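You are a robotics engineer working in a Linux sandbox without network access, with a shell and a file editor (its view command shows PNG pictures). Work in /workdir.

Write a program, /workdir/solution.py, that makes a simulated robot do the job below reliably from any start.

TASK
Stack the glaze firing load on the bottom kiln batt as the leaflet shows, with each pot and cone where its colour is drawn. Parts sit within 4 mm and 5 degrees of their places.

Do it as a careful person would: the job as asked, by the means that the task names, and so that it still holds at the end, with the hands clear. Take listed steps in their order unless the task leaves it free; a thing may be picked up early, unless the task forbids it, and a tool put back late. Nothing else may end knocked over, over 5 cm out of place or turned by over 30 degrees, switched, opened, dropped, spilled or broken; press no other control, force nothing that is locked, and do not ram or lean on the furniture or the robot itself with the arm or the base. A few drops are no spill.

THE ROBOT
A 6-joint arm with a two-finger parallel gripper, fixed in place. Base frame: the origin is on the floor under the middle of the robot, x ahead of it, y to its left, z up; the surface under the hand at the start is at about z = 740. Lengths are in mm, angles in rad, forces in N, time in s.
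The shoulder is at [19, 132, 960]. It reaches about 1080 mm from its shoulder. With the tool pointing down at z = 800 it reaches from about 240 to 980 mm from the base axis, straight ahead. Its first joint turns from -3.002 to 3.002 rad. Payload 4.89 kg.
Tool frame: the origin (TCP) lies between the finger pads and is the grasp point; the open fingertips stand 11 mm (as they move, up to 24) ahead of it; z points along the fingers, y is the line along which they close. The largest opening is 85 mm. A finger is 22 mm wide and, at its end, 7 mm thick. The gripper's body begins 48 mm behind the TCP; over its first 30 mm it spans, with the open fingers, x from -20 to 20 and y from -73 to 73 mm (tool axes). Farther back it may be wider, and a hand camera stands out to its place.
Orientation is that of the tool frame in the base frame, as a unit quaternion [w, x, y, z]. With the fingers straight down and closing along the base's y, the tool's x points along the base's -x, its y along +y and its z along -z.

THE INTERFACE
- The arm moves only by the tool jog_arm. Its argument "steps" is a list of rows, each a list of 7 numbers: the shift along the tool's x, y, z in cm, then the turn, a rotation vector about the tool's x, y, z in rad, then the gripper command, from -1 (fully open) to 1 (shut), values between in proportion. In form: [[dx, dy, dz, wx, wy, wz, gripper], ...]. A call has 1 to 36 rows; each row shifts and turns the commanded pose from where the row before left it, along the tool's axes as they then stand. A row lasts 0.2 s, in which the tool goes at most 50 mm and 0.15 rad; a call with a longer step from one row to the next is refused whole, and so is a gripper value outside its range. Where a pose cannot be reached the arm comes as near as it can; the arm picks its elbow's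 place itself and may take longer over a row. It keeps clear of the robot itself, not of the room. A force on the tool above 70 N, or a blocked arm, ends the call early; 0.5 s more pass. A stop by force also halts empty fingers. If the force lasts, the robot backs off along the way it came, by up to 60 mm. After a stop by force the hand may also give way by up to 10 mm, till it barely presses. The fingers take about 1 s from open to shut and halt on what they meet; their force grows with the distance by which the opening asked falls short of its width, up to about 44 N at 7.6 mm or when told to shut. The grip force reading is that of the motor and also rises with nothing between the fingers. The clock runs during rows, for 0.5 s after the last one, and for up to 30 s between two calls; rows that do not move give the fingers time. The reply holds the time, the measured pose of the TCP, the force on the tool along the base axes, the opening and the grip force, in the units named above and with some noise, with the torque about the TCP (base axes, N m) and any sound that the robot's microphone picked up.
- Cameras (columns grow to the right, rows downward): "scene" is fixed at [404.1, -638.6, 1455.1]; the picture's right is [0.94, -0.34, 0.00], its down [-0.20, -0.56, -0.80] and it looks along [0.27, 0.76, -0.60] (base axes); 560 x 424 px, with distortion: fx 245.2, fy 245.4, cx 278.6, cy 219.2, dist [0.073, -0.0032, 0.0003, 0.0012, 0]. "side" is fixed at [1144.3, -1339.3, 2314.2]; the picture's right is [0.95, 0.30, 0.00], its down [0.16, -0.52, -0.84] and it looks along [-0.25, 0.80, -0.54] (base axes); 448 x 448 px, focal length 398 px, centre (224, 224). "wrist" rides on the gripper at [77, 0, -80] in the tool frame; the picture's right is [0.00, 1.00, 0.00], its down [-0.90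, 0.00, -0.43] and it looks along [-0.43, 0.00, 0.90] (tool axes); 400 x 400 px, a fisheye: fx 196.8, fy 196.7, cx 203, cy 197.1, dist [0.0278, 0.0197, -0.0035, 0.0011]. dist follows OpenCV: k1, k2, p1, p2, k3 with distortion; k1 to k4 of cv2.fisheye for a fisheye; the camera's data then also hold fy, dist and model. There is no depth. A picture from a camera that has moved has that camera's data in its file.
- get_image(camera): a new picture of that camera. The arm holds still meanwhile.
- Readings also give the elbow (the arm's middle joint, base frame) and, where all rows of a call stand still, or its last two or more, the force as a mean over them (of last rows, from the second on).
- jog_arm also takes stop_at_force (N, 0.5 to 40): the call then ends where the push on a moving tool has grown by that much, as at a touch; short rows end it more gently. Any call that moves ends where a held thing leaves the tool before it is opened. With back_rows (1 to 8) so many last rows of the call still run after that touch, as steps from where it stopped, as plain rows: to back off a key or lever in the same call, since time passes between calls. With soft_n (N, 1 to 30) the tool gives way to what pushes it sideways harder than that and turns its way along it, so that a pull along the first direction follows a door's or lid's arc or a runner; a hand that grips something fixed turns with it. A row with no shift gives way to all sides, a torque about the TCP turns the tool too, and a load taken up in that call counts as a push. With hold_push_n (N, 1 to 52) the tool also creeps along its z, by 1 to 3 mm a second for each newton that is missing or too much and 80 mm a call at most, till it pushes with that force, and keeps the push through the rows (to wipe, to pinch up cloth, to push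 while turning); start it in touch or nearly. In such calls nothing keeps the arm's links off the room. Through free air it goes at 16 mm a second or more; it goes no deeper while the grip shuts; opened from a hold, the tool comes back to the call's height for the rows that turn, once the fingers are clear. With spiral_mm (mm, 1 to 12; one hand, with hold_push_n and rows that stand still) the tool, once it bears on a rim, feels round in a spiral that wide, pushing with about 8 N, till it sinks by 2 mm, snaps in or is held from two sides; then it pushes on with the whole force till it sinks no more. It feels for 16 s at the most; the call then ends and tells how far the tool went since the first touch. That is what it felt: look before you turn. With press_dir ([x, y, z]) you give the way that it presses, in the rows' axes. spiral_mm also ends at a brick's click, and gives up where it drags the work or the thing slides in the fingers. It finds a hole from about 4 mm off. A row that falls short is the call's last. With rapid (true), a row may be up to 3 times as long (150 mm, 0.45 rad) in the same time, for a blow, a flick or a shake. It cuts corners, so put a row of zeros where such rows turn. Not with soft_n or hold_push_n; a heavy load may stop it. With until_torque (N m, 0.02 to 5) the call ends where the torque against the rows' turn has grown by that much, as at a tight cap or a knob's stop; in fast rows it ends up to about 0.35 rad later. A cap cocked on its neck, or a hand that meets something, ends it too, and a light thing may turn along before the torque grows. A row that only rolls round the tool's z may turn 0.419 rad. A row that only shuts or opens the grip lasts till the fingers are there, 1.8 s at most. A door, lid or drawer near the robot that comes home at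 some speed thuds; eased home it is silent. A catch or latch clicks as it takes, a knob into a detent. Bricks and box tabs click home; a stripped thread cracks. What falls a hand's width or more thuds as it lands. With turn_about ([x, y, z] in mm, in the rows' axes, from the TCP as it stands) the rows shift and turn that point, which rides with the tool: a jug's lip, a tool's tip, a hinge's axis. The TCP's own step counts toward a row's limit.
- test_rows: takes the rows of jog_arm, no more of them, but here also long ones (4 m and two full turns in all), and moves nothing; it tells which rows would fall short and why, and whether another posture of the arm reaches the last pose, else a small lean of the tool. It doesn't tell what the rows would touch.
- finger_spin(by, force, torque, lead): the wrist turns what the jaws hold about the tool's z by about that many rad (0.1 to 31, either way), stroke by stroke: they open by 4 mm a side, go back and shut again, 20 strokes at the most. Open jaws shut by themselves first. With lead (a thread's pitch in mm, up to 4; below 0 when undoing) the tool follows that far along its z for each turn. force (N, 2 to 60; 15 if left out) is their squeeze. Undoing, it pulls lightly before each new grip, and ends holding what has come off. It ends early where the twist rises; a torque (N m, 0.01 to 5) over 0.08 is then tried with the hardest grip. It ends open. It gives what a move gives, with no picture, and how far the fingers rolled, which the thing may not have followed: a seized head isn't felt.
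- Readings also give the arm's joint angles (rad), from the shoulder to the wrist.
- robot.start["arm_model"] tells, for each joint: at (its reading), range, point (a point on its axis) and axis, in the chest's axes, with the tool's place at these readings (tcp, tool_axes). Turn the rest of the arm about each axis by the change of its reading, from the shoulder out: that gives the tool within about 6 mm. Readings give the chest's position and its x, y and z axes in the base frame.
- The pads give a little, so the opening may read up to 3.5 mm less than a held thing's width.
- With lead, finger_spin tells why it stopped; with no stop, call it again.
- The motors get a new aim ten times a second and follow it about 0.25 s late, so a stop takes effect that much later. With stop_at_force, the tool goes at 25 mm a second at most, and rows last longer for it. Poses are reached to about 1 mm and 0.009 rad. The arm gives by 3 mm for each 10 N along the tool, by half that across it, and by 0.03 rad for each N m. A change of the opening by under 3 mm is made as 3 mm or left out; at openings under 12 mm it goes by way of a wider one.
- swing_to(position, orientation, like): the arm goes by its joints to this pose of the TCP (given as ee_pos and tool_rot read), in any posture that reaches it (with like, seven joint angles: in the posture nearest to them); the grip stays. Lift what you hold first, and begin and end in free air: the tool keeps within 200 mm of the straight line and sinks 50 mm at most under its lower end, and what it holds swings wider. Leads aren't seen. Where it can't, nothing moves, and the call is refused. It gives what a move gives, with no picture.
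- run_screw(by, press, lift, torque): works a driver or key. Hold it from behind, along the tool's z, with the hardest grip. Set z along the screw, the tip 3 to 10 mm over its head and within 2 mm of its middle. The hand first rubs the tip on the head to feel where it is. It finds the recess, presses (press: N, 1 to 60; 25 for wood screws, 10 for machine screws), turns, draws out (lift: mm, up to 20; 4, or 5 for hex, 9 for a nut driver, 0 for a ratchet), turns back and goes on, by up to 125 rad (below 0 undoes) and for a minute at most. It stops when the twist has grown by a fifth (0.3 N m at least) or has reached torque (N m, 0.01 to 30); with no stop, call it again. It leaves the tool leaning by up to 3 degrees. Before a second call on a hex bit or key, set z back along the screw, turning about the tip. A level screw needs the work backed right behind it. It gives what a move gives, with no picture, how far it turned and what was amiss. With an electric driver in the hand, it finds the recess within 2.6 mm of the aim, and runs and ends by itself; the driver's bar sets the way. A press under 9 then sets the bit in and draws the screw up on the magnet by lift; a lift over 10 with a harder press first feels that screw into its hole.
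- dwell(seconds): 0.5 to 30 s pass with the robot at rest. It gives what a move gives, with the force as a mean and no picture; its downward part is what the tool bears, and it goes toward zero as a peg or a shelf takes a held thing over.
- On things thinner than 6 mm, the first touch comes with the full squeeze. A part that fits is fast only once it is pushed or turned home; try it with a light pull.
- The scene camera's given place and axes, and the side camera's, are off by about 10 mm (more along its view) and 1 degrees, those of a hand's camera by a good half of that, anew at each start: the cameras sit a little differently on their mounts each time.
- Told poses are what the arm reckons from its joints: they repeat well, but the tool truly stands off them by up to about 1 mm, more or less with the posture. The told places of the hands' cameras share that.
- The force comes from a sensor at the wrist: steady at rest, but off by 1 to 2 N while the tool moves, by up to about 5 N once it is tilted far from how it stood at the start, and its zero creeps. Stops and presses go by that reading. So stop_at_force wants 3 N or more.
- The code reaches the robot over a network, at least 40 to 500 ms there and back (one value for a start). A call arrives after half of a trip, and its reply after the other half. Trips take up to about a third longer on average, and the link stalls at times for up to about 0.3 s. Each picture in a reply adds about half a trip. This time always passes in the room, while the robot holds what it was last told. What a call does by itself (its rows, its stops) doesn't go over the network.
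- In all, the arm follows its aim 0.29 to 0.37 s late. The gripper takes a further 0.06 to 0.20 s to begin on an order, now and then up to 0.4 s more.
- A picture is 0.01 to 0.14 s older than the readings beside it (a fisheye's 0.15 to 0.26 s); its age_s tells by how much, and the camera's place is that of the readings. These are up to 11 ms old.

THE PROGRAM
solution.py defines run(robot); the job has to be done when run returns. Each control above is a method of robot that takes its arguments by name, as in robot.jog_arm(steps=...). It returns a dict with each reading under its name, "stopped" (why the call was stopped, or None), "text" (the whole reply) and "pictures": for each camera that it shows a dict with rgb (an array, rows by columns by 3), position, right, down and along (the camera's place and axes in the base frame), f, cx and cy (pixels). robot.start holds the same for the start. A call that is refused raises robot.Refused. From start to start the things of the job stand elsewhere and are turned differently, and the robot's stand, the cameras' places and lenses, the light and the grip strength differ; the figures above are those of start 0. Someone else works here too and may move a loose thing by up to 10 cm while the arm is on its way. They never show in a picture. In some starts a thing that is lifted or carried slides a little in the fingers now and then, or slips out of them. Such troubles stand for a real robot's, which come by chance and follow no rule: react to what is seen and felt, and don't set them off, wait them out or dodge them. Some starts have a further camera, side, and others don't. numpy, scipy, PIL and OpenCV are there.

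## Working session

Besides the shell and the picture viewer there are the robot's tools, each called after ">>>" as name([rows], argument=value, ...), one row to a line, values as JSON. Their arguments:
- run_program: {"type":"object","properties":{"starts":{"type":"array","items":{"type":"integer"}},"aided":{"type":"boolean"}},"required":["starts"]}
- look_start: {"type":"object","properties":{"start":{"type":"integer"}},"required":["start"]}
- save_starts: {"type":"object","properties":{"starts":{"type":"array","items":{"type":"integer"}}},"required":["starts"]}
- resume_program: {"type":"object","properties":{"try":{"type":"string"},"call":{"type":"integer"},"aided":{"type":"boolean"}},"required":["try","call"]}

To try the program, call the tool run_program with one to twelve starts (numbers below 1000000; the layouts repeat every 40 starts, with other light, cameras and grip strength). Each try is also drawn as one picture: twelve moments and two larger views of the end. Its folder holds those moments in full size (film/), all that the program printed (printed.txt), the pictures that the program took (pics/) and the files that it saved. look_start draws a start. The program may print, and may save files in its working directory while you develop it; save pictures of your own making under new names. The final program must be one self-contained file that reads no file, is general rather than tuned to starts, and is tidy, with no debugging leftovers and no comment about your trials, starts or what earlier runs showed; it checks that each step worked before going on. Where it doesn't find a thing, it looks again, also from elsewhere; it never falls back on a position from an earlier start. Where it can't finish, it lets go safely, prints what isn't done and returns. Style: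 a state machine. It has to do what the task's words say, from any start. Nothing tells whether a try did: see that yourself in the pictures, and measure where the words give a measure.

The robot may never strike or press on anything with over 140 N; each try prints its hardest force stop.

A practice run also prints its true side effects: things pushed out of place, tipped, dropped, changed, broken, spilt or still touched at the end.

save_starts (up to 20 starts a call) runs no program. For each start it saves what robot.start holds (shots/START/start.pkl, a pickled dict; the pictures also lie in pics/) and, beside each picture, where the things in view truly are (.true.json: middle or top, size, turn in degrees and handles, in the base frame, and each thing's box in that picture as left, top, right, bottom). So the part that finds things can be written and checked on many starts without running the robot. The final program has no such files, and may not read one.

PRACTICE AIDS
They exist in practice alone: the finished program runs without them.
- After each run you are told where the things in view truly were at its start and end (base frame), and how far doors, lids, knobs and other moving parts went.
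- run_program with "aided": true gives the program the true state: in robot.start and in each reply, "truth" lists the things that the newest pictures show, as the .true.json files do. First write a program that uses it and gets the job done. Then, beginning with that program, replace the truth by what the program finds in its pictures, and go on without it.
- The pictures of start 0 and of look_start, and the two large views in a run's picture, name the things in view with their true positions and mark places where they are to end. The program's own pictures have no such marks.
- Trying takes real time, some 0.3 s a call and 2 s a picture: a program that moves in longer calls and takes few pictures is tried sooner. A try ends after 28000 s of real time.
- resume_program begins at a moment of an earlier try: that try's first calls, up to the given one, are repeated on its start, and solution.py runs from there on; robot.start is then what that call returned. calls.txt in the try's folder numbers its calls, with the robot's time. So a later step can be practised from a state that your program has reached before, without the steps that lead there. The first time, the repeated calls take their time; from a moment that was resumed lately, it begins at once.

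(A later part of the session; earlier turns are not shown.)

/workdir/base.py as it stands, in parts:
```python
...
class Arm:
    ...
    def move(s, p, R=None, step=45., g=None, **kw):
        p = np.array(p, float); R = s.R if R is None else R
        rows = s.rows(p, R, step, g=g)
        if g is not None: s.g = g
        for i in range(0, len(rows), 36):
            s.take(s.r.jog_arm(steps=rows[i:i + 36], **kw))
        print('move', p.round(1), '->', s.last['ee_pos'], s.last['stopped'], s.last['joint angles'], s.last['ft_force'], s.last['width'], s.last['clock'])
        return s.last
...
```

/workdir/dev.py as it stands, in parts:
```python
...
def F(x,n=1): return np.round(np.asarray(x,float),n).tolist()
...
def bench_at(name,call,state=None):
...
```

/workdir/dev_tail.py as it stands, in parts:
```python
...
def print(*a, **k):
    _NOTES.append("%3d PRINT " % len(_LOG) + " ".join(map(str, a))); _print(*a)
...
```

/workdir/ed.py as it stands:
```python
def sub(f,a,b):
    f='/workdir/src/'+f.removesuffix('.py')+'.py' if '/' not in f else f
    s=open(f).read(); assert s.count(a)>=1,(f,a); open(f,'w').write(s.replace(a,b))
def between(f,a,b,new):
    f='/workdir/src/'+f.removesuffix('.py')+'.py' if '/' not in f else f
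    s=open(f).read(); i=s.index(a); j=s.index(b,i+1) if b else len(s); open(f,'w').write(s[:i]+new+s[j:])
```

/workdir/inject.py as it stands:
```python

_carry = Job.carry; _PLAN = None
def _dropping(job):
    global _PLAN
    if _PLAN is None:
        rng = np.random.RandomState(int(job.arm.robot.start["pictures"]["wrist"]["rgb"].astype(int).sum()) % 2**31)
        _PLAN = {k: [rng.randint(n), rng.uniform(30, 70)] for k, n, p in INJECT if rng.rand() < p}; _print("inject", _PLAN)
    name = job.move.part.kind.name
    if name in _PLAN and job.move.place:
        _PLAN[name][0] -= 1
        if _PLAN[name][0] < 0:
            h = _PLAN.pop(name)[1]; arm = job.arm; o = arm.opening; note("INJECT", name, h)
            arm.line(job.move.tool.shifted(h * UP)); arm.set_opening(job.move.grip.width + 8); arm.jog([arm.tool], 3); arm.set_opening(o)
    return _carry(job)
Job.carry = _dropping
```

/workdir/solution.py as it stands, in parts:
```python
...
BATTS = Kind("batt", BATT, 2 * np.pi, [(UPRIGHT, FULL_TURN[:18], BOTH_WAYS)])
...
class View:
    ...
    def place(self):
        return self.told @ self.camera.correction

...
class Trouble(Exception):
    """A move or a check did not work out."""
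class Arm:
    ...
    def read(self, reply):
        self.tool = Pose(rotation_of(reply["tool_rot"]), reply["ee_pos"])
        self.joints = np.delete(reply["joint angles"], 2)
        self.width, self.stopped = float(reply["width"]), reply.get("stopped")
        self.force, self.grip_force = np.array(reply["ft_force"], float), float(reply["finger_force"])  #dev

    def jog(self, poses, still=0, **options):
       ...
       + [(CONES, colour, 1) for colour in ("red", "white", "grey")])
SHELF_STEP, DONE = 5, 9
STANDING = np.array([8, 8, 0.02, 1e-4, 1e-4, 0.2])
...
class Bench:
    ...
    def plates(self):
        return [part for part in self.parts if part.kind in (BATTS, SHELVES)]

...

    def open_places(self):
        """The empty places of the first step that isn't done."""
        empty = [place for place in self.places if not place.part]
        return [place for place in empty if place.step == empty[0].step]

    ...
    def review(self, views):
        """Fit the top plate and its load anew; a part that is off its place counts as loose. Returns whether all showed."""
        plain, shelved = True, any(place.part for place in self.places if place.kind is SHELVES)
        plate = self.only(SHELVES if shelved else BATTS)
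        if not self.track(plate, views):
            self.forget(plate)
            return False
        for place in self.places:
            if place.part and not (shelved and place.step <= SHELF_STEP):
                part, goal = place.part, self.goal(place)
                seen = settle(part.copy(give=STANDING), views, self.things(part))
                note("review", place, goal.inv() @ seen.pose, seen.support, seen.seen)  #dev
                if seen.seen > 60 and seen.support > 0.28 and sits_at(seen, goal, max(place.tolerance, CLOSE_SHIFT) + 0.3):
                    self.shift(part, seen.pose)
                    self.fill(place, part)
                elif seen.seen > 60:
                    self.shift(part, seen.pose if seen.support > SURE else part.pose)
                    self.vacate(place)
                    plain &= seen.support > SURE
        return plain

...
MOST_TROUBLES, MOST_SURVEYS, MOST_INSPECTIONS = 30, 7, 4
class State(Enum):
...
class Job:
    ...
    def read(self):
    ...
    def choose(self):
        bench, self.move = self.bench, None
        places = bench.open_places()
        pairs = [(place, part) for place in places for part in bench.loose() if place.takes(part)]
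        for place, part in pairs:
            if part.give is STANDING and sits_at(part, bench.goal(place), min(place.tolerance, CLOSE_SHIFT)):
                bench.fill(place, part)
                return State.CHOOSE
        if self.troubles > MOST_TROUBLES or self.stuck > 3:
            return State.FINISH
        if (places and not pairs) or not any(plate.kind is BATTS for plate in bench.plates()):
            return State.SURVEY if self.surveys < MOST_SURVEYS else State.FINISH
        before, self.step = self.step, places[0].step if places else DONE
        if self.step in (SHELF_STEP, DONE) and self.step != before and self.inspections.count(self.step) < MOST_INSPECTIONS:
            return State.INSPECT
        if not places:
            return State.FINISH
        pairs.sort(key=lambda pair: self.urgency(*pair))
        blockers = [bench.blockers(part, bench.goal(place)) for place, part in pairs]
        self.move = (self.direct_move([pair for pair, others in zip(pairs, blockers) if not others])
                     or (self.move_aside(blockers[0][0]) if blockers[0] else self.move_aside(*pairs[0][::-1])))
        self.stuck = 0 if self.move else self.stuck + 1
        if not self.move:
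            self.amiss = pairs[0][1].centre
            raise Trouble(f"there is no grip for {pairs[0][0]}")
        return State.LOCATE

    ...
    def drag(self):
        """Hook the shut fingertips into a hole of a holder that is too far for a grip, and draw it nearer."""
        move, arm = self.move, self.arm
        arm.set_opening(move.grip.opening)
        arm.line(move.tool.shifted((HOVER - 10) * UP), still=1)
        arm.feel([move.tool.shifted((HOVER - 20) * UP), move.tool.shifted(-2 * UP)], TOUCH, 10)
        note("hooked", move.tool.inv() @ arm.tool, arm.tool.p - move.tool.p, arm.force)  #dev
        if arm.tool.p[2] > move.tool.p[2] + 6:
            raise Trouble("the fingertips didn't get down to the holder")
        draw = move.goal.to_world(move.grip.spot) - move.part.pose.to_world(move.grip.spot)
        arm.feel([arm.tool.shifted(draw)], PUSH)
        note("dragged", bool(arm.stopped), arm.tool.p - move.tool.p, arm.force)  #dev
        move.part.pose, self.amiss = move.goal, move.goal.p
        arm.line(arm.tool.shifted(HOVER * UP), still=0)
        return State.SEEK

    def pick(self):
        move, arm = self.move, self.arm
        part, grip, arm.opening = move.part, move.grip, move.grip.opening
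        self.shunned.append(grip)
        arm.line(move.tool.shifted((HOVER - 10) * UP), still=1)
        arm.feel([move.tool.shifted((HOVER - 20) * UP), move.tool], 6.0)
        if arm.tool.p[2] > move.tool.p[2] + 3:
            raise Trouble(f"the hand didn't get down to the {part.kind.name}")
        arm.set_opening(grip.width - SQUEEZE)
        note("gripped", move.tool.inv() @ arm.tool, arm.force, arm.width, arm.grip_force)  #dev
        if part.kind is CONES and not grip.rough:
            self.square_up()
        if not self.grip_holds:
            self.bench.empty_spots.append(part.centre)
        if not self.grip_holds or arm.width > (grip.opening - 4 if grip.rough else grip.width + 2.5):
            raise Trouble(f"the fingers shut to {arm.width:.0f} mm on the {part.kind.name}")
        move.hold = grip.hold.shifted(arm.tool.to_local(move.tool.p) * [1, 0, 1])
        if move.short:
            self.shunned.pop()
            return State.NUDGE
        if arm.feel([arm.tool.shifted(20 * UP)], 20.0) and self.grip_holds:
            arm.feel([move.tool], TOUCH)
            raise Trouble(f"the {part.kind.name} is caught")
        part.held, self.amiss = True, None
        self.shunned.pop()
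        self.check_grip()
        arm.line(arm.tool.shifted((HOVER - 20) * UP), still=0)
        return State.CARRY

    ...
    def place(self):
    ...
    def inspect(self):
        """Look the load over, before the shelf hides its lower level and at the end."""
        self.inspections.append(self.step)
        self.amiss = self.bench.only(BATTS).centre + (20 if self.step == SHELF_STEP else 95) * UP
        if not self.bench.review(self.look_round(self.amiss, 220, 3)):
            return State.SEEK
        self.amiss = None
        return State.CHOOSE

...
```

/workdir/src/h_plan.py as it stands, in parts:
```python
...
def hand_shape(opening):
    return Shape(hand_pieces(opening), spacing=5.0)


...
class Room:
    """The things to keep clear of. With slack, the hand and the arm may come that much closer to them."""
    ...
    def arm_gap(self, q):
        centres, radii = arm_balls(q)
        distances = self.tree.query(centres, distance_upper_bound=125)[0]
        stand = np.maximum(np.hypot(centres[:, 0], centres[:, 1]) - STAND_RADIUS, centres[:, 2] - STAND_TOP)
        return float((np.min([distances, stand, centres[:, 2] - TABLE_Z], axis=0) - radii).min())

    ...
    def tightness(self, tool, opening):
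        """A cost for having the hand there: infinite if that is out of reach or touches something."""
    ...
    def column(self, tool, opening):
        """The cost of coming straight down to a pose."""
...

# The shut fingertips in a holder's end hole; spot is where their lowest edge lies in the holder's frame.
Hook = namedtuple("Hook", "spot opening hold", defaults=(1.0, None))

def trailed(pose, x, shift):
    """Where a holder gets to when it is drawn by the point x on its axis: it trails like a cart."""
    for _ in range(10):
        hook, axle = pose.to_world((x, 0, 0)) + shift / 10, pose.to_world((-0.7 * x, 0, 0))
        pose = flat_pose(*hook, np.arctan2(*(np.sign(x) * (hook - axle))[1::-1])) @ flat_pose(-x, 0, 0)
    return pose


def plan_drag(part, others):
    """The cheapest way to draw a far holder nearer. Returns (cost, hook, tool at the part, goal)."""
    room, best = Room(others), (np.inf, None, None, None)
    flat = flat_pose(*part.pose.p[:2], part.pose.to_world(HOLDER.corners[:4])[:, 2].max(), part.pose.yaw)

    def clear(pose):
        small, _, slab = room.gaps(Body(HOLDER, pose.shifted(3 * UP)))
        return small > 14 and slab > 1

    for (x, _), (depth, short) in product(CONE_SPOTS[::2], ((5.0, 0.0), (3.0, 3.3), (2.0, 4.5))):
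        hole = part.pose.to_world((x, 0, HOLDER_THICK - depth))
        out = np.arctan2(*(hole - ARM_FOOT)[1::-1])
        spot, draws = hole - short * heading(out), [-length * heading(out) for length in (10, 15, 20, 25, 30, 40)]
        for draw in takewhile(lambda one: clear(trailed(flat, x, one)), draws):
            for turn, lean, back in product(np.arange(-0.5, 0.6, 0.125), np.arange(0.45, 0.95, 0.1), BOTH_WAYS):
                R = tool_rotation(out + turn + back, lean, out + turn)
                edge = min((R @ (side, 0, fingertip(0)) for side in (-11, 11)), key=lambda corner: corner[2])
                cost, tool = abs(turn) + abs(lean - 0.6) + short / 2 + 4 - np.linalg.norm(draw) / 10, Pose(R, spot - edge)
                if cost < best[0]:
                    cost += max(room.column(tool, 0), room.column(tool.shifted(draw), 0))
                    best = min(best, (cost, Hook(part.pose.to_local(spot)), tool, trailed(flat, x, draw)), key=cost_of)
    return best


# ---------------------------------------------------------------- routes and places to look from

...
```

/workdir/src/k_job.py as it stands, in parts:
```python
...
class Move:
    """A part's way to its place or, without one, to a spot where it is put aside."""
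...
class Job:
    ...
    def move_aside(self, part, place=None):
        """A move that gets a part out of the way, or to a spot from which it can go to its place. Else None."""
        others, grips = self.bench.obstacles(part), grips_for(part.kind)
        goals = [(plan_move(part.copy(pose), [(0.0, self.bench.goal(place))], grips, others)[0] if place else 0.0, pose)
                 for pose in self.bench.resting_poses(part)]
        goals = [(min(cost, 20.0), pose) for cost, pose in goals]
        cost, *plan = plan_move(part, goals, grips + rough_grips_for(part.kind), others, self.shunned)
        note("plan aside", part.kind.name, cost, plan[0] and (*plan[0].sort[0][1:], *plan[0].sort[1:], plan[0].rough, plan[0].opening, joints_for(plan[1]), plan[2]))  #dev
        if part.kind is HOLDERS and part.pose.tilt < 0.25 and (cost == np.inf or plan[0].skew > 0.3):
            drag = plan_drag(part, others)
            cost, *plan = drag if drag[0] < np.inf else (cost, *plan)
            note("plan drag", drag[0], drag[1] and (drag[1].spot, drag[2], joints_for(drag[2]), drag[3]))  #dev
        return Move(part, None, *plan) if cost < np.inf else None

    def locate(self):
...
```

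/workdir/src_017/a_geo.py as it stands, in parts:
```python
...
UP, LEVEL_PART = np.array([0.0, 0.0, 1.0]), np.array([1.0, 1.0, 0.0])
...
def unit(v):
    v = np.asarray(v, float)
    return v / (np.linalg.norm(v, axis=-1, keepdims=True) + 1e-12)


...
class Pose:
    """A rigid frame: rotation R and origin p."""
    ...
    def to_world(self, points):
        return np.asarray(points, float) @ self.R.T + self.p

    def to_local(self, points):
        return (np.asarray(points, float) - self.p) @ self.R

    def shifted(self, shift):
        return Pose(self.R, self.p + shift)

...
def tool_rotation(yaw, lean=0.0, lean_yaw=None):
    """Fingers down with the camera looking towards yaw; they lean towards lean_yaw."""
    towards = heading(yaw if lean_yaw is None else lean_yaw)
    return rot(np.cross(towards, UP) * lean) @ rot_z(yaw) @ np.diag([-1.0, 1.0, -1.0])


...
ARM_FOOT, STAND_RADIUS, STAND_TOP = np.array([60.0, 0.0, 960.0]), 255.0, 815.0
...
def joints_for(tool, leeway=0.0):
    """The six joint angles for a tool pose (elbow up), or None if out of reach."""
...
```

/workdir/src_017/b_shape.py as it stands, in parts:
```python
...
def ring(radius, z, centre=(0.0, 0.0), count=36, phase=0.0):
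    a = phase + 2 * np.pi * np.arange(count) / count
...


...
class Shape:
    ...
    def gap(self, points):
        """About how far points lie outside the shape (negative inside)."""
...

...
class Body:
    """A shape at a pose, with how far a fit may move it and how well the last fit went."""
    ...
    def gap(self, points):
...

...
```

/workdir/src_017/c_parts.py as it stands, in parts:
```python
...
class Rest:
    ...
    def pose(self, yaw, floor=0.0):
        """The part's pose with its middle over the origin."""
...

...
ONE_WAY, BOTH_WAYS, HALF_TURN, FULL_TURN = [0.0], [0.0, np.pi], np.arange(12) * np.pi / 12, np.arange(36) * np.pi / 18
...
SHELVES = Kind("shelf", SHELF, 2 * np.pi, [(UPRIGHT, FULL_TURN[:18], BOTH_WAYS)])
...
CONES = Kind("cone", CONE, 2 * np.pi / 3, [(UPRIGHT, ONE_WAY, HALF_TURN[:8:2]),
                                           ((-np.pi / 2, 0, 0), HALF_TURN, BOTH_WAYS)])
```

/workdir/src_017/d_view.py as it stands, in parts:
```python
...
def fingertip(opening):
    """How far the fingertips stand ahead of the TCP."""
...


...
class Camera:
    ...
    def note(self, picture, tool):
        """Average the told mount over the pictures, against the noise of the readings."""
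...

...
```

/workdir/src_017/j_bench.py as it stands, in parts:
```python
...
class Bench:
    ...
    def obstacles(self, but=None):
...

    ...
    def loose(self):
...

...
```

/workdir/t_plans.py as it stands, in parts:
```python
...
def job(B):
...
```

```bash
cd /workdir && export OMP_NUM_THREADS=1 OPENBLAS_NUM_THREADS=1 && python - <<'E'
from ed import *
between('h_plan',"# The shut fingertips in a holder's end hole","def trailed",'''# The shut fingertips in a holder's end hole or behind a part; spot is where their lowest edge lies in the part's frame.
Hook = namedtuple("Hook", "spot opening hold", defaults=(1.0, None))


def hook_poses(spot):
    """Poses of the shut hand that leans outward with its lowest edge at a spot, as (cost, tool)."""
    out = np.arctan2(*(spot - ARM_FOOT)[1::-1])
    for turn, lean, back in product(np.arange(-0.5, 0.6, 0.125), np.arange(0.45, 0.95, 0.1), BOTH_WAYS):
        R = tool_rotation(out + turn + back, lean, out + turn)
        edge = min((R @ (side, 0, fingertip(0)) for side in (-11, 11)), key=lambda corner: corner[2])
        yield abs(turn) + abs(lean - 0.6), Pose(R, spot - edge)


''')
between('h_plan',"            for turn, lean, back in product(np.arange(-0.5, 0.6, 0.125), np.arange(0.45, 0.95, 0.1), BOTH_WAYS):\n                R = tool_rotation(out + turn + back, lean, out + turn)\n                edge = min((R @ (side, 0, fingertip(0)) for side in (-11, 11)), key=lambda corner: corner[2])\n                cost, tool","# ---------------------------------------------------------------- routes",'''            for cost, tool in hook_poses(spot):
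                cost += short / 2 + 4 - np.linalg.norm(draw) / 10
                if cost < best[0]:
                    cost += max(room.column(tool, 0), room.column(tool.shifted(draw), 0))
                    best = min(best, (cost, Hook(part.pose.to_local(spot)), tool, trailed(flat, x, draw)), key=cost_of)
    return best


def plan_sweep(part, others):
    """The cheapest way to sweep a part that offers no grip nearer and into the open. Returns as plan_drag does."""
    room, here, best = Room(others), Room([*others, part]), (np.inf, None, None, None)
    around, inward = room.tree.data[room.tree.data[:, 2] > part.bottom + 9], unit(ARM_FOOT - part.centre)
    for draw in 45 * ring(1, 0, count=24):
        gaps = [min(room.gaps(Body(part.shape, part.pose.shifted(4 * UP + share * draw)))) for share in (0, 0.3, 0.6)]
        crowding = 3 * np.exp(-np.linalg.norm(around - part.centre - draw, axis=1).min() / 30)
        behind = next(point for point in part.centre - np.arange(70)[:, None] * unit(draw) if part.gap(point) > 13)
        for rise in (4, 8) * bool(min(gaps) > min(1, gaps[0] - 1)):
            spot = np.array([*behind[:2], part.bottom + rise])
            for cost, tool in hook_poses(spot):
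                cost += crowding + 1 - inward @ unit(draw) + rise / 8
                if cost < best[0]:
                    cost += max(here.column(tool, 0), *(room.column(tool.shifted(share * draw), 0) for share in (0.5, 1)))
                    best = min(best, (cost, Hook(part.pose.to_local(spot)), tool, part.pose.shifted(draw)), key=cost_of)
    return best


''')
sub('k_job','''        return Move(part, None, *plan) if cost < np.inf else None
''','''        if cost == np.inf and self.stuck and part.kind is not SHELVES:
            cost, *plan = plan_sweep(part, others)
            note("plan sweep", cost, plan[0] and (plan[1], joints_for(plan[1]), plan[2].p - part.pose.p))  #dev
        return Move(part, None, *plan) if cost < np.inf else None
''')
E
cat > t.py <<'E'
from t_plans import *
CASES=(('017_start123',410),('017_start125',300),('017_start126',285),('017_start128',385),('017_start131',372),('017_start120',339))
for name,call in CASES[int(sys.argv[1])::2]:
    t0=time.time(); B=bench_at(name,call); c=[p for p in B.loose() if p.kind is CONES and p.pose.tilt>.7][0]
    if '131' in name: c.pose=c.pose.shifted(np.array([-5,-2,5.]))
    cost,h,tool,goal=plan_sweep(c,B.obstacles(c)); print(name,F(cost),F(c.centre),F(c.pose.R[:,2],2),h and (F(c.pose.to_world(h.spot)),F(goal.p-c.pose.p),F(tool.R[:,2],2)),round(time.time()-t0),'s')
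E
(python t.py 0 > v/p0.txt 2>&1 &); python t.py 1 > v/p1.txt 2>&1; sleep 10; cat v/p0.txt v/p1.txt
```

```text
017_start125 2.2 [797.2, 455.1, 759.0] [-0.96, -0.21, -0.19] ([825.5, 483.4, 753.1], [-31.8, -31.8, 0.0], [0.26, 0.35, -0.9]) 9 s
017_start128 inf [891.1, 519.0, 760.2] [0.35, 0.91, -0.23] None 10 s
017_start120 2.3 [860.6, 264.5, 755.8] [0.07, -1.0, 0.0] ([872.3, 308.0, 753.0], [-11.6, -43.5, 0.0], [0.41, 0.15, -0.9]) 26 s
```

```bash
cd /workdir && sleep 20; cat v/p0.txt
```

```text
017_start123 3.0 [851.4, 520.9, 755.8] [0.98, 0.19, -0.0] ([886.2, 511.6, 753.0], [-43.5, 11.6, 0.0], [0.44, 0.28, -0.85]) 40 s
017_start126 2.9 [803.0, 408.6, 758.0] [-0.89, 0.42, -0.19] ([813.5, 426.8, 752.2], [-22.5, -39.0, 0.0], [0.28, 0.44, -0.85]) 32 s
017_start131 inf [791.6, 441.8, 757.4] [-0.12, 0.99, 0.04] None 6 s
```

```bash
cd /workdir && export OMP_NUM_THREADS=1 OPENBLAS_NUM_THREADS=1 && cat > t.py <<'E'
from t_plans import *
import collections
for name,call in (('017_start128',385),('017_start131',372)):
    B=bench_at(name,call); part=[p for p in B.loose() if p.kind is CONES and p.pose.tilt>.7][0]
    if '131' in name: part.pose=part.pose.shifted(np.array([-5,-2,5.]))
    others=B.obstacles(part); room,here=Room(others),Room([*others,part]); print(name)
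    for draw in 45*ring(1,0,count=12):
        gaps=[min(room.gaps(Body(part.shape,part.pose.shifted(4*UP+s*draw)))) for s in (0,.3,.6)]
        behind=next(p for p in part.centre-np.arange(70)[:,None]*unit(draw) if part.gap(p)>13); why=collections.Counter()
        for cost,tool in hook_poses(np.array([*behind[:2],part.bottom+6])):
            q=joints_for(tool)
            if q is None: why['reach']+=1; continue
            if here.arm_gap(q)<3: why['arm']+=1; continue
            g=here.gaps(Body(hand_shape(0),tool))
            why['small' if g[0]<2 else 'slab' if g[2]<1 else 'ok' if max(room.tightness(tool.shifted(s*draw),0) for s in(.5,1))<np.inf else 'path']+=1
        print('  ',F(draw,0),F(gaps),F(behind-part.centre,0),dict(why))
E
python t.py
```

```text
017_start128
   [45.0, 0.0, 0.0] [1.4, 1.8, 1.9] [-21.0, 0.0, 0.0] {'arm': 57, 'reach': 15, 'small': 2, 'path': 16}
   [39.0, 22.0, 0.0] [1.4, 3.1, 4.8] [-29.0, -16.0, 0.0] {'arm': 46, 'small': 9, 'reach': 15, 'path': 20}
   [23.0, 39.0, 0.0] [1.4, 4.0, 6.7] [-22.0, -38.0, 0.0] {'small': 32, 'arm': 43, 'reach': 15}
   [0.0, 45.0, 0.0] [1.4, 4.3, 7.1] [0.0, -47.0, 0.0] {'arm': 48, 'slab': 27, 'reach': 15}
   [-22.0, 39.0, 0.0] [1.4, 3.8, 6.6] [15.0, -26.0, 0.0] {'arm': 75, 'reach': 15}
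   [-39.0, 22.0, 0.0] [1.4, 3.0, 5.2] [18.0, -10.0, 0.0] {'arm': 75, 'reach': 15}
   [-45.0, 0.0, 0.0] [1.4, 1.7, 4.0] [20.0, 0.0, 0.0] {'arm': 75, 'reach': 15}
   [-39.0, -22.0, 0.0] [1.4, 0.1, -0.2] [21.0, 12.0, 0.0] {'arm': 75, 'reach': 15}
   [-23.0, -39.0, 0.0] [1.4, -0.5, -2.7] [22.0, 38.0, 0.0] {'reach': 30, 'arm': 60}
   [-0.0, -45.0, 0.0] [1.4, -1.1, -3.4] [0.0, 34.0, 0.0] {'arm': 75, 'reach': 15}
   [23.0, -39.0, 0.0] [1.4, -0.7, -2.8] [-10.0, 17.0, 0.0] {'arm': 75, 'reach': 15}
   [39.0, -23.0, 0.0] [1.4, 0.3, 0.4] [-16.0, 9.0, 0.0] {'arm': 75, 'reach': 15}
017_start131
   [45.0, 0.0, 0.0] [1.4, -5.4, -5.5] [-36.0, 0.0, 0.0] {'slab': 26, 'arm': 51, 'reach': 13}
   [39.0, 22.0, 0.0] [1.4, -5.4, -5.4] [-34.0, -19.0, 0.0] {'path': 8, 'arm': 50, 'reach': 12, 'slab': 20}
   [23.0, 39.0, 0.0] [1.4, -3.8, -5.2] [-26.0, -46.0, 0.0] {'path': 28, 'arm': 50, 'reach': 12}
   [0.0, 45.0, 0.0] [1.4, 1.4, 1.4] [0.0, -43.0, 0.0] {'slab': 17, 'arm': 34, 'reach': 13, 'small': 26}
   [-22.0, 39.0, 0.0] [1.4, 1.4, 0.2] [21.0, -37.0, 0.0] {'slab': 47, 'arm': 29, 'reach': 14}
   [-39.0, 22.0, 0.0] [1.4, 0.5, -4.8] [18.0, -10.0, 0.0] {'slab': 33, 'arm': 25, 'reach': 15, 'small': 17}
   [-45.0, 0.0, 0.0] [1.4, -1.1, -5.0] [17.0, 0.0, 0.0] {'slab': 36, 'arm': 26, 'reach': 15, 'small': 13}
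   [-39.0, -22.0, 0.0] [1.4, 0.9, -4.8] [16.0, 9.0, 0.0] {'slab': 44, 'arm': 23, 'reach': 15, 'small': 8}
   [-23.0, -39.0, 0.0] [1.4, 1.4, -0.2] [12.0, 22.0, 0.0] {'path': 40, 'arm': 23, 'reach': 15, 'slab': 4, 'small': 8}
   [-0.0, -45.0, 0.0] [1.4, 1.4, 1.4] [0.0, 43.0, 0.0] {'path': 50, 'arm': 25, 'reach': 15}
   [23.0, -39.0, 0.0] [1.4, -3.2, -5.4] [-23.0, 40.0, 0.0] {'path': 39, 'arm': 37, 'reach': 14}
   [39.0, -23.0, 0.0] [1.4, -5.4, -5.5] [-34.0, 19.0, 0.0] {'slab': 30, 'arm': 47, 'reach': 13}
```

```bash
cd /workdir && export OMP_NUM_THREADS=1 OPENBLAS_NUM_THREADS=1 && python - <<'E'
from ed import *
old=open('src_017/h_plan.py').read()
a=old.index("# The shut fingertips in a holder's end hole"); b=old.index("# ---------------------------------------------------------------- routes")
between('h_plan',"# The shut fingertips in a holder's end hole","# ---------------------------------------------------------------- routes",old[a:b])
between('k_job',"        if cost == np.inf and self.stuck and part.kind","        return Move(part, None, *plan)","")
sub('k_job','''        if self.troubles > MOST_TROUBLES or self.stuck > 3:
            return State.FINISH
        if (places and not pairs) or not any(plate.kind is BATTS for plate in bench.plates()):
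            return State.SURVEY if self.surveys < MOST_SURVEYS else State.FINISH
''','''        batt_known = any(plate.kind is BATTS for plate in bench.plates())
        missing = (places and not pairs) or not batt_known
        if self.troubles > MOST_TROUBLES or self.stuck > 3 or (missing and self.surveys >= MOST_SURVEYS):
            self.step = GIVEN_UP
            return State.INSPECT if batt_known and GIVEN_UP not in self.inspections else State.FINISH
        if missing:
            return State.SURVEY
''')
sub('k_job','''(20 if self.step == SHELF_STEP else 95) * UP''','''(95 if self.bench.shelved() else 20) * UP''')
sub('k_job','''        """Look the load over, before the shelf hides its lower level and at the end."""''','''        """Look the load over: before the shelf hides its lower level, and at the end, done or not."""''')
sub('j_bench','SHELF_STEP, DONE = 5, 9','SHELF_STEP, DONE, GIVEN_UP = 5, 9, -1')
sub('j_bench','''        plain, shelved = True, any(place.part for place in self.places if place.kind is SHELVES)
''','''        plain, shelved = True, self.shelved()
''')
sub('j_bench','''    def open_places(self):
''','''    def shelved(self):
        return any(place.part for place in self.places if place.kind is SHELVES)

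    def open_places(self):
''')
sub('i_arm','''reply.get("stopped")
''','''reply.get("stopped")
        self.leant = "leant on" in reply.get("text", "")
''')
sub('k_job','''        if arm.tool.p[2] > move.tool.p[2] + 6:
            raise Trouble("the fingertips didn't get down to the holder")''','''        if arm.leant or arm.tool.p[2] > move.tool.p[2] + 6:
            raise Trouble("the fingertips didn't get down to the holder freely")''')
sub('k_job','''        if arm.tool.p[2] > move.tool.p[2] + 3:
            raise Trouble(f"the hand didn't get down to the {part.kind.name}")''','''        if arm.leant or arm.tool.p[2] > move.tool.p[2] + 3:
            raise Trouble(f"the hand didn't get down to the {part.kind.name} freely")''')
E
cat rp.py; python build.py && (echo 'INJECT = [("cone",3,1.0)]'; cat inject.py) >> solution.py
```

```text
"""Replay a recorded try with the solution.py that made it (or the current one), stopping at a call."""
import sys,pickle,glob,os,types,importlib.util
os.environ['LOUD']=os.environ.get('LOUD','')
import numpy as np,cv2
np.set_printoptions(suppress=True,linewidth=200)
class Stop(Exception): pass
class Fake:
    class Refused(Exception): pass
    def __init__(s,start,log,upto): s.start,s.log,s.i,s.upto=start,log,0,upto
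    def __getattr__(s,n):
        def f(**k):
            if s.i>=min(s.upto,len(s.log)): raise Stop
            m,kk,o=s.log[s.i]; s.i+=1
            if m!=n: print('diverged at',s.i); raise Stop
            return o
        return f
def module(path):
    spec=importlib.util.spec_from_file_location('sol',path); m=importlib.util.module_from_spec(spec); spec.loader.exec_module(m); return m
def replay(name,upto=10**9,own=True):
    r=glob.glob('/workdir/runs/'+name)[0]; st,L,_=pickle.load(open(r+'/log.pkl','rb'))
    m=module(r+'/solution.py' if own else '/workdir/solution.py')
    job=m.JOB=m.Job(m._Rec(Fake(st,L,upto)))
    try: job.run()
    except Stop: pass
    return m,job,L
2412 lines
```

>>> run_program(starts=[1008,1021,1026,1018,1036,1002,1003,1015], aided=true)

```text
start 1008: the program ran to its end; ended at 1455 s after 529 calls; force stops 0; side effects: gift leaflet was pushed out of place; picture: runs/018_start1008/film.png
truly, at the start (base frame, mm): bottom kiln batt middle [841.0, 116.0, 750.0], turned 3.0 degrees; kiln prop middle [598.0, -283.0, 776.0], turned 40.0 degrees; round setter middle [956.0, -268.0, 754.0], turned 90.0 degrees; kiln prop middle [685.0, -162.0, 785.0], turned 7.0 degrees; round setter middle [956.0, -180.0, 754.0], turned 90.0 degrees; kiln prop middle [682.0, -98.0, 785.0], turned 64.0 degrees; round setter middle [952.0, -52.0, 754.0], turned 18.0 degrees; blue thumb pot middle [870.0, -82.0, 771.0], turned -53.0 degrees; yellow thumb pot middle [794.0, -268.0, 771.0], turned 90.0 degrees; teal thumb pot middle [875.0, -268.0, 771.0], turned 90.0 degrees; pink thumb pot middle [875.0, -180.0, 771.0], turned 90.0 degrees; green thumb pot middle [775.0, -158.0, 771.0], turned 86.0 degrees; perforated shelf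 middle [769.0, 429.0, 773.0], turned 87.0 degrees; cone holder middle [995.0, 427.0, 757.0], turned -163.0 degrees; red firing cone middle [889.0, 483.0, 779.0], turned 87.0 degrees; white firing cone middle [883.0, 363.0, 779.0], turned 87.0 degrees
truly, at the end (base frame, mm): bottom kiln batt middle [841.0, 116.0, 750.0], turned 3.0 degrees; kiln prop middle [839.0, 173.0, 788.0], turned 90.0 degrees; round setter middle [780.0, 144.0, 757.0], turned 136.0 degrees; kiln prop middle [932.0, 61.0, 788.0], turned 38.0 degrees; round setter middle [900.0, 150.0, 757.0], turned 116.0 degrees; kiln prop middle [756.0, 53.0, 788.0], turned 77.0 degrees; round setter middle [844.0, 79.0, 757.0], turned 20.0 degrees; blue thumb pot middle [781.0, 144.0, 779.0], turned -37.0 degrees; yellow thumb pot middle [844.0, 79.0, 779.0], turned 116.0 degrees; teal thumb pot middle [900.0, 150.0, 779.0], turned 114.0 degrees; pink thumb pot middle [776.0, 148.0, 848.0], turned 119.0 degrees; green thumb pot middle [907.0, 153.0, 848.0], turned 113.0 degrees; perforated shelf middle [842.0, 114.0, 822.0], turned 3.0 degrees; cone holder middle [846.0, 66.0, 834.0], turned -177.0 degrees; red firing cone middle [811.0, 64.0, 860.0], turned 121.0 degrees; white firing cone middle [862.0, 377.0, 759.0], turned -111.0 degrees
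inject {'cone': [0, 35.9920867987695]}
carry: the cone has left the fingers
pick: the fingers shut to 8 mm on the cone
carry: stopped in row 1: the held thing left the tool; the commanded pose is now the measured one
pick: the fingers shut to 7 mm on the cone
pick: the fingers shut to 8 mm on the cone
pick: the fingers shut to 6 mm on the cone
pick: the fingers shut to 6 mm on the cone
pick: the hand didn't get down to the cone freely
Not done: step 8: white cone at [0.0, 0.0] on the holder
calls 529 real 2458 cpu 352

start 1021: the program ran to its end; ended at 1266 s after 468 calls; force stops 0; side effects: none; picture: runs/018_start1021/film.png
truly, at the start (base frame, mm): bottom kiln batt middle [806.0, 135.0, 750.0], turned 180.0 degrees; kiln prop middle [558.0, -215.0, 776.0], turned -131.0 degrees; round setter middle [917.0, -244.0, 754.0], turned -127.0 degrees; kiln prop middle [474.0, -96.0, 776.0], turned 156.0 degrees; round setter middle [924.0, -141.0, 754.0], turned -76.0 degrees; kiln prop middle [655.0, 227.0, 776.0], turned -143.0 degrees; round setter middle [809.0, -2.0, 752.0], turned 8.0 degrees; blue thumb pot middle [728.0, -24.0, 771.0], turned -6.0 degrees; yellow thumb pot middle [729.0, -224.0, 771.0], turned 88.0 degrees; teal thumb pot middle [810.0, -226.0, 771.0], turned 88.0 degrees; pink thumb pot middle [842.0, -137.0, 771.0], turned 156.0 degrees; green thumb pot middle [729.0, -144.0, 771.0], turned -126.0 degrees; perforated shelf middle [724.0, 421.0, 773.0], turned 100.0 degrees; cone holder middle [938.0, 509.0, 757.0], turned -76.0 degrees; red firing cone middle [828.0, 501.0, 779.0], turned 100.0 degrees; white firing cone middle [850.0, 383.0, 779.0], turned 100.0 degrees
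truly, at the end (base frame, mm): bottom kiln batt middle [806.0, 135.0, 750.0], turned 180.0 degrees; kiln prop middle [894.0, 193.0, 788.0], turned -85.0 degrees; round setter middle [806.0, 171.0, 757.0], turned -100.0 degrees; kiln prop middle [805.0, 77.0, 788.0], turned 159.0 degrees; round setter middle [745.0, 104.0, 757.0], turned -63.0 degrees; kiln prop middle [718.0, 193.0, 788.0], turned -148.0 degrees; round setter middle [866.0, 102.0, 757.0], turned 11.0 degrees; blue thumb pot middle [865.0, 102.0, 779.0], turned 5.0 degrees; yellow thumb pot middle [806.0, 172.0, 779.0], turned 127.0 degrees; teal thumb pot middle [746.0, 103.0, 779.0], turned 118.0 degrees; pink thumb pot middle [870.0, 99.0, 848.0], turned 177.0 degrees; green thumb pot middle [739.0, 100.0, 848.0], turned -107.0 degrees; perforated shelf middle [805.0, 135.0, 822.0], turned 179.0 degrees; cone holder middle [806.0, 182.0, 834.0], turned 0.0 degrees; red firing cone middle [790.0, 495.0, 756.0], turned -48.0 degrees; white firing cone middle [807.0, 181.0, 860.0], turned 60.0 degrees
inject {'cone': [2, 31.68333346505118]}
pick: stopped in row 4: the held thing left the tool; the commanded pose is now the measured one
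carry: the cone has left the fingers
pick: the fingers shut to 8 mm on the cone
pick: the fingers shut to 8 mm on the cone
survey: the arm fell short of a pose
Not done: step 8: red cone at [-36.0, 0.0] on the holder
calls 468 real 2132 cpu 221

start 1026: the program ran to its end; ended at 1252 s after 492 calls; force stops 0; side effects: none; picture: runs/018_start1026/film.png
truly, at the start (base frame, mm): bottom kiln batt middle [870.0, 76.0, 750.0], turned 160.0 degrees; kiln prop middle [551.0, -340.0, 776.0], turned -35.0 degrees; round setter middle [992.0, -333.0, 754.0], turned -77.0 degrees; kiln prop middle [730.0, -226.0, 785.0], turned -170.0 degrees; round setter middle [864.0, -123.0, 754.0], turned -17.0 degrees; kiln prop middle [716.0, -77.0, 776.0], turned 114.0 degrees; round setter middle [965.0, -197.0, 754.0], turned 4.0 degrees; blue thumb pot middle [796.0, -235.0, 771.0], turned 27.0 degrees; yellow thumb pot middle [801.0, -333.0, 771.0], turned 92.0 degrees; teal thumb pot middle [912.0, -316.0, 771.0], turned 44.0 degrees; pink thumb pot middle [879.0, -242.0, 771.0], turned 92.0 degrees; green thumb pot middle [780.0, -162.0, 771.0], turned 119.0 degrees; perforated shelf middle [770.0, 333.0, 773.0], turned 92.0 degrees; cone holder middle [960.0, 425.0, 757.0], turned 106.0 degrees; red firing cone middle [885.0, 398.0, 779.0], turned 92.0 degrees; white firing cone middle [890.0, 278.0, 779.0], turned 92.0 degrees
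truly, at the end (base frame, mm): bottom kiln batt middle [870.0, 76.0, 750.0], turned 160.0 degrees; kiln prop middle [972.0, 101.0, 788.0], turned 1.0 degrees; round setter middle [881.0, 109.0, 757.0], turned 8.0 degrees; kiln prop middle [806.0, 160.0, 788.0], turned -131.0 degrees; round setter middle [915.0, 25.0, 757.0], turned -1.0 degrees; kiln prop middle [850.0, 21.0, 788.0], turned 98.0 degrees; round setter middle [801.0, 66.0, 757.0], turned 14.0 degrees; blue thumb pot middle [915.0, 26.0, 779.0], turned 45.0 degrees; yellow thumb pot middle [882.0, 110.0, 779.0], turned 117.0 degrees; teal thumb pot middle [802.0, 66.0, 779.0], turned 62.0 degrees; pink thumb pot middle [919.0, 21.0, 848.0], turned 111.0 degrees; green thumb pot middle [795.0, 64.0, 848.0], turned 134.0 degrees; perforated shelf middle [869.0, 77.0, 822.0], turned 161.0 degrees; cone holder middle [885.0, 122.0, 834.0], turned 160.0 degrees; red firing cone middle [859.0, 419.0, 759.0], turned 129.0 degrees; white firing cone middle [886.0, 120.0, 860.0], turned 41.0 degrees
inject {'cone': [2, 47.498108299912644]}
pick: the hand didn't get down to the setter freely
carry: the cone has left the fingers
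pick: the fingers shut to 8 mm on the cone
pick: the fingers shut to 7 mm on the cone
pick: the fingers shut to 4 mm on the cone
Not done: step 8: red cone at [-36.0, 0.0] on the holder
calls 492 real 2161 cpu 237

start 1018: the program ran to its end; ended at 1074 s after 405 calls; force stops 0; side effects: none; picture: runs/018_start1018/film.png
truly, at the start (base frame, mm): bottom kiln batt middle [529.0, 625.0, 750.0], turned -135.0 degrees; kiln prop middle [728.0, 258.0, 785.0], turned -119.0 degrees; round setter middle [898.0, 493.0, 754.0], turned 49.0 degrees; kiln prop middle [695.0, 315.0, 785.0], turned -80.0 degrees; round setter middle [786.0, 614.0, 754.0], turned -91.0 degrees; kiln prop middle [534.0, 446.0, 776.0], turned -91.0 degrees; round setter middle [795.0, 437.0, 754.0], turned 99.0 degrees; blue thumb pot middle [719.0, 518.0, 771.0], turned 135.0 degrees; yellow thumb pot middle [777.0, 319.0, 771.0], turned 135.0 degrees; teal thumb pot middle [715.0, 396.0, 771.0], turned -86.0 degrees; pink thumb pot middle [860.0, 374.0, 771.0], turned -19.0 degrees; green thumb pot middle [641.0, 475.0, 771.0], turned 65.0 degrees; perforated shelf middle [315.0, 749.0, 773.0], turned 137.0 degrees; cone holder middle [439.0, 948.0, 757.0], turned 16.0 degrees; red firing cone middle [352.0, 875.0, 779.0], turned 137.0 degrees; white firing cone middle [439.0, 793.0, 779.0], turned 137.0 degrees
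truly, at the end (base frame, mm): bottom kiln batt middle [529.0, 625.0, 750.0], turned -135.0 degrees; round setter middle [505.0, 650.0, 757.0], turned 115.0 degrees; kiln prop middle [426.0, 605.0, 788.0], turned -46.0 degrees; kiln prop middle [570.0, 584.0, 788.0], turned -89.0 degrees; yellow thumb pot middle [505.0, 651.0, 779.0], turned 162.0 degrees; pink thumb pot middle [601.0, 647.0, 848.0], turned 8.0 degrees; green thumb pot middle [508.0, 554.0, 848.0], turned 83.0 degrees; perforated shelf middle [529.0, 626.0, 822.0], turned -135.0 degrees; cone holder middle [496.0, 660.0, 834.0], turned -135.0 degrees; red firing cone middle [521.0, 683.0, 860.0], turned -15.0 degrees; white firing cone middle [499.0, 662.0, 860.0], turned 104.0 degrees; grey firing cone middle [472.0, 635.0, 860.0], turned 105.0 degrees; leaflet middle [313.0, 395.0, 873.0], turned 147.0 degrees; ware board middle [756.0, 432.0, 744.0], turned 135.0 degrees; ware board middle [367.0, 804.0, 754.0], turned 137.0 degrees
inject {'cone': [2, 52.272125539070124]}
carry: the cone has left the fingers
pick: the fingers shut to 8 mm on the cone
place: the cone has left the fingers
The load is stacked.
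calls 405 real 1984 cpu 252

start 1036: the program ran to its end; ended at 1491 s after 523 calls; force stops 0; side effects: none; picture: runs/018_start1036/film.png
truly, at the start (base frame, mm): bottom kiln batt middle [776.0, 98.0, 750.0], turned -90.0 degrees; kiln prop middle [541.0, -293.0, 776.0], turned 85.0 degrees; round setter middle [985.0, -256.0, 754.0], turned 34.0 degrees; kiln prop middle [613.0, -145.0, 776.0], turned 48.0 degrees; round setter middle [955.0, -180.0, 754.0], turned 90.0 degrees; kiln prop middle [712.0, -92.0, 785.0], turned 90.0 degrees; round setter middle [970.0, -62.0, 754.0], turned 36.0 degrees; blue thumb pot middle [863.0, -72.0, 771.0], turned -82.0 degrees; yellow thumb pot middle [782.0, -195.0, 771.0], turned 129.0 degrees; teal thumb pot middle [861.0, -253.0, 771.0], turned 66.0 degrees; pink thumb pot middle [874.0, -180.0, 771.0], turned 90.0 degrees; green thumb pot middle [793.0, -92.0, 771.0], turned 90.0 degrees; perforated shelf middle [783.0, 377.0, 773.0], turned 92.0 degrees; cone holder middle [984.0, 310.0, 757.0], turned -59.0 degrees; red firing cone middle [898.0, 440.0, 779.0], turned 92.0 degrees; white firing cone middle [902.0, 320.0, 779.0], turned 92.0 degrees
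truly, at the end (base frame, mm): bottom kiln batt middle [776.0, 98.0, 750.0], turned -90.0 degrees; kiln prop middle [718.0, 186.0, 788.0], turned 138.0 degrees; round setter middle [807.0, 157.0, 757.0], turned 92.0 degrees; kiln prop middle [834.0, 98.0, 788.0], turned 85.0 degrees; round setter middle [739.0, 97.0, 757.0], turned 120.0 degrees; kiln prop middle [718.0, 10.0, 788.0], turned 95.0 degrees; round setter middle [807.0, 39.0, 757.0], turned 48.0 degrees; blue thumb pot middle [808.0, 158.0, 779.0], turned -72.0 degrees; yellow thumb pot middle [740.0, 99.0, 779.0], turned 146.0 degrees; teal thumb pot middle [808.0, 38.0, 779.0], turned 90.0 degrees; pink thumb pot middle [811.0, 166.0, 848.0], turned 110.0 degrees; green thumb pot middle [811.0, 35.0, 848.0], turned 103.0 degrees; perforated shelf middle [776.0, 99.0, 822.0], turned -90.0 degrees; cone holder middle [727.0, 98.0, 834.0], turned -90.0 degrees; red firing cone middle [881.0, 454.0, 764.0], turned 27.0 degrees; white firing cone middle [728.0, 97.0, 860.0], turned 31.0 degrees
inject {'cone': [1, 41.21097834336351]}
carry: stopped in row 1: the held thing left the tool; the commanded pose is now the measured one
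carry: the cone has left the fingers
pick: the fingers shut to 6 mm on the cone
choose: there is no grip for step 8: red cone at [-36.0, 0.0] on the holder
choose: there is no grip for step 8: red cone at [-36.0, 0.0] on the holder
pick: the fingers shut to 7 mm on the cone
pick: the fingers shut to 6 mm on the cone
Not done: step 8: red cone at [-36.0, 0.0] on the holder
calls 523 real 2436 cpu 322

start 1002: the program ran to its end; ended at 699 s after 283 calls; force stops 0; side effects: none; picture: runs/018_start1002/film.png
truly, at the start (base frame, mm): bottom kiln batt middle [769.0, 199.0, 750.0], turned -76.0 degrees; kiln prop middle [687.0, -169.0, 785.0], turned -41.0 degrees; round setter middle [905.0, -168.0, 754.0], turned 90.0 degrees; kiln prop middle [485.0, -150.0, 776.0], turned 37.0 degrees; round setter middle [952.0, -82.0, 754.0], turned 52.0 degrees; kiln prop middle [663.0, 8.0, 785.0], turned 90.0 degrees; round setter middle [725.0, -83.0, 754.0], turned -69.0 degrees; blue thumb pot middle [825.0, 8.0, 771.0], turned 90.0 degrees; yellow thumb pot middle [820.0, -72.0, 771.0], turned 50.0 degrees; teal thumb pot middle [828.0, -199.0, 771.0], turned 178.0 degrees; pink thumb pot middle [892.0, 26.0, 771.0], turned -65.0 degrees; green thumb pot middle [750.0, 25.0, 771.0], turned -102.0 degrees; perforated shelf middle [705.0, 517.0, 773.0], turned 93.0 degrees; cone holder middle [928.0, 428.0, 757.0], turned -33.0 degrees; red firing cone middle [818.0, 584.0, 779.0], turned 93.0 degrees; white firing cone middle [825.0, 464.0, 779.0], turned 93.0 degrees
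truly, at the end (base frame, mm): bottom kiln batt middle [769.0, 199.0, 750.0], turned -76.0 degrees; kiln prop middle [825.0, 212.0, 788.0], turned -22.0 degrees; round setter middle [785.0, 263.0, 757.0], turned 119.0 degrees; kiln prop middle [485.0, -150.0, 776.0], turned 37.0 degrees; round setter middle [733.0, 189.0, 757.0], turned 121.0 degrees; kiln prop middle [734.0, 99.0, 788.0], turned 93.0 degrees; round setter middle [815.0, 147.0, 757.0], turned -50.0 degrees; blue thumb pot middle [786.0, 264.0, 779.0], turned 117.0 degrees; yellow thumb pot middle [734.0, 189.0, 779.0], turned 65.0 degrees; teal thumb pot middle [813.0, 147.0, 779.0], turned -151.0 degrees; pink thumb pot middle [892.0, 26.0, 771.0], turned -65.0 degrees; green thumb pot middle [750.0, 25.0, 771.0], turned -102.0 degrees; perforated shelf middle [705.0, 517.0, 773.0], turned 93.0 degrees; cone holder middle [928.0, 428.0, 757.0], turned -33.0 degrees; red firing cone middle [818.0, 584.0, 779.0], turned 93.0 degrees; white firing cone middle [825.0, 464.0, 779.0], turned 93.0 degrees
inject {'cone': [1, 31.836127197639644]}
locate: there is no clear way
locate: there is no clear way
locate: there is no clear way
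locate: there is no clear way
locate: there is no clear way
locate: there is no clear way
locate: there is no clear way
locate: there is no clear way
locate: there is no clear way
locate: there is no clear way
locate: there is no clear way
locate: there is no clear way
locate: there is no clear way
locate: there is no clear way
locate: there is no clear way
locate: there is no clear way
Not done: step 4: white prop at [-88.0, -58.0] on the batt
Not done: step 5: white shelf at [0.0, 0.0] on the batt
Not done: step 6: pink pot at [-66.0, 36.0] on the shelf
Not done: step 6: green pot at [66.0, 36.0] on the shelf
Not done: step 7: terracotta holder at [0.0, -48.0] on the shelf
Not done: step 8: red cone at [-36.0, 0.0] on the holder
Not done: step 8: white cone at [0.0, 0.0] on the holder
Not done: step 8: grey cone at [36.0, 0.0] on the holder
calls 283 real 1191 cpu 144

start 1003: the program ran to its end; ended at 969 s after 432 calls; force stops 0; side effects: none; picture: runs/018_start1003/film.png
truly, at the start (base frame, mm): bottom kiln batt middle [765.0, 110.0, 750.0], turned 93.0 degrees; kiln prop middle [651.0, -277.0, 785.0], turned -123.0 degrees; round setter middle [942.0, -298.0, 754.0], turned 4.0 degrees; kiln prop middle [715.0, -200.0, 785.0], turned 100.0 degrees; round setter middle [896.0, -160.0, 754.0], turned 147.0 degrees; kiln prop middle [675.0, -38.0, 776.0], turned -87.0 degrees; round setter middle [899.0, -52.0, 754.0], turned 78.0 degrees; blue thumb pot middle [818.0, -67.0, 771.0], turned 71.0 degrees; yellow thumb pot middle [737.0, -277.0, 771.0], turned 41.0 degrees; teal thumb pot middle [843.0, -290.0, 771.0], turned -33.0 degrees; pink thumb pot middle [825.0, -180.0, 771.0], turned 90.0 degrees; green thumb pot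 middle [724.0, -116.0, 771.0], turned 133.0 degrees; perforated shelf middle [705.0, 415.0, 773.0], turned 90.0 degrees; cone holder middle [919.0, 410.0, 757.0], turned -70.0 degrees; red firing cone middle [822.0, 475.0, 779.0], turned 90.0 degrees; white firing cone middle [822.0, 355.0, 779.0], turned 90.0 degrees
truly, at the end (base frame, mm): bottom kiln batt middle [765.0, 111.0, 750.0], turned 93.0 degrees; kiln prop middle [819.0, 202.0, 788.0], turned -82.0 degrees; round setter middle [730.0, 169.0, 757.0], turned 57.0 degrees; kiln prop middle [829.0, 26.0, 788.0], turned 117.0 degrees; round setter middle [801.0, 113.0, 757.0], turned 165.0 degrees; kiln prop middle [708.0, 108.0, 788.0], turned -60.0 degrees; round setter middle [737.0, 49.0, 757.0], turned 78.0 degrees; blue thumb pot middle [738.0, 51.0, 779.0], turned 78.0 degrees; yellow thumb pot middle [802.0, 114.0, 779.0], turned 71.0 degrees; teal thumb pot middle [731.0, 169.0, 779.0], turned -7.0 degrees; pink thumb pot middle [734.0, 44.0, 848.0], turned 111.0 degrees; green thumb pot middle [727.0, 176.0, 848.0], turned 153.0 degrees; perforated shelf middle [766.0, 112.0, 822.0], turned 93.0 degrees; cone holder middle [813.0, 120.0, 834.0], turned -86.0 degrees; red firing cone middle [815.0, 83.0, 860.0], turned -27.0 degrees; white firing cone middle [815.0, 120.0, 860.0], turned 95.0 degrees
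inject {'cone': [1, 52.47648201479588]}
carry: the cone has left the fingers
seek: the arm fell short of a pose
seek: the arm fell short of a pose
seek: the arm fell short of a pose
seek: the arm fell short of a pose
seek: the arm fell short of a pose
seek: the arm fell short of a pose
seek: the arm fell short of a pose
seek: the arm fell short of a pose
seek: the arm fell short of a pose
seek: the arm fell short of a pose
seek: the arm fell short of a pose
seek: the arm fell short of a pose
seek: the arm fell short of a pose
seek: the arm fell short of a pose
seek: the arm fell short of a pose
seek: the arm fell short of a pose
Not done: step 8: grey cone at [36.0, 0.0] on the holder
calls 432 real 1836 cpu 155

start 1015: the program ran to its end; ended at 1027 s after 365 calls; force stops 0; side effects: none; picture: runs/018_start1015/film.png
truly, at the start (base frame, mm): bottom kiln batt middle [910.0, 40.0, 750.0], turned 98.0 degrees; kiln prop middle [738.0, -328.0, 785.0], turned 40.0 degrees; round setter middle [990.0, -335.0, 754.0], turned -31.0 degrees; kiln prop middle [539.0, -202.0, 776.0], turned -115.0 degrees; round setter middle [1003.0, -226.0, 754.0], turned 136.0 degrees; kiln prop middle [706.0, -25.0, 776.0], turned 61.0 degrees; round setter middle [878.0, -146.0, 754.0], turned -151.0 degrees; blue thumb pot middle [899.0, -230.0, 771.0], turned -112.0 degrees; yellow thumb pot middle [960.0, -144.0, 771.0], turned 72.0 degrees; teal thumb pot middle [884.0, -333.0, 771.0], turned -151.0 degrees; pink thumb pot middle [798.0, -219.0, 771.0], turned -44.0 degrees; green thumb pot middle [777.0, -126.0, 771.0], turned 161.0 degrees; perforated shelf middle [777.0, 309.0, 773.0], turned 94.0 degrees; cone holder middle [1001.0, 314.0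, 757.0], turned 79.0 degrees; red firing cone middle [890.0, 376.0, 779.0], turned 94.0 degrees; white firing cone middle [898.0, 257.0, 779.0], turned 94.0 degrees
truly, at the end (base frame, mm): bottom kiln batt middle [910.0, 40.0, 750.0], turned 98.0 degrees; kiln prop middle [980.0, -38.0, 788.0], turned 58.0 degrees; round setter middle [870.0, 94.0, 757.0], turned 33.0 degrees; kiln prop middle [955.0, 135.0, 788.0], turned -137.0 degrees; round setter middle [946.0, 46.0, 757.0], turned -168.0 degrees; kiln prop middle [853.0, 33.0, 788.0], turned 65.0 degrees; round setter middle [887.0, -23.0, 757.0], turned -141.0 degrees; blue thumb pot middle [887.0, -23.0, 779.0], turned -99.0 degrees; yellow thumb pot middle [946.0, 46.0, 779.0], turned 90.0 degrees; teal thumb pot middle [871.0, 96.0, 779.0], turned -123.0 degrees; pink thumb pot middle [885.0, -29.0, 848.0], turned -28.0 degrees; green thumb pot middle [867.0, 102.0, 848.0], turned 177.0 degrees; perforated shelf middle [911.0, 41.0, 822.0], turned 98.0 degrees; cone holder middle [958.0, 48.0, 834.0], turned -82.0 degrees; red firing cone middle [965.0, 13.0, 860.0], turned 99.0 degrees; white firing cone middle [891.0, 218.0, 752.0], turned 97.0 degrees
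inject {'cone': [0, 69.05787216161367]}
carry: the cone has left the fingers
pick: the fingers shut to 8 mm on the cone
pick: the fingers shut to 8 mm on the cone
pick: the hand didn't get down to the cone freely
choose: there is no grip for step 8: white cone at [0.0, 0.0] on the holder
seek: there is no place to look from
seek: there is no place to look from
seek: there is no place to look from
seek: there is no place to look from
seek: there is no place to look from
seek: there is no place to look from
seek: there is no place to look from
seek: there is no place to look from
seek: there is no place to look from
seek: there is no place to look from
seek: there is no place to look from
seek: there is no place to look from
Not done: step 8: white cone at [0.0, 0.0] on the holder
calls 365 real 2019 cpu 348
```

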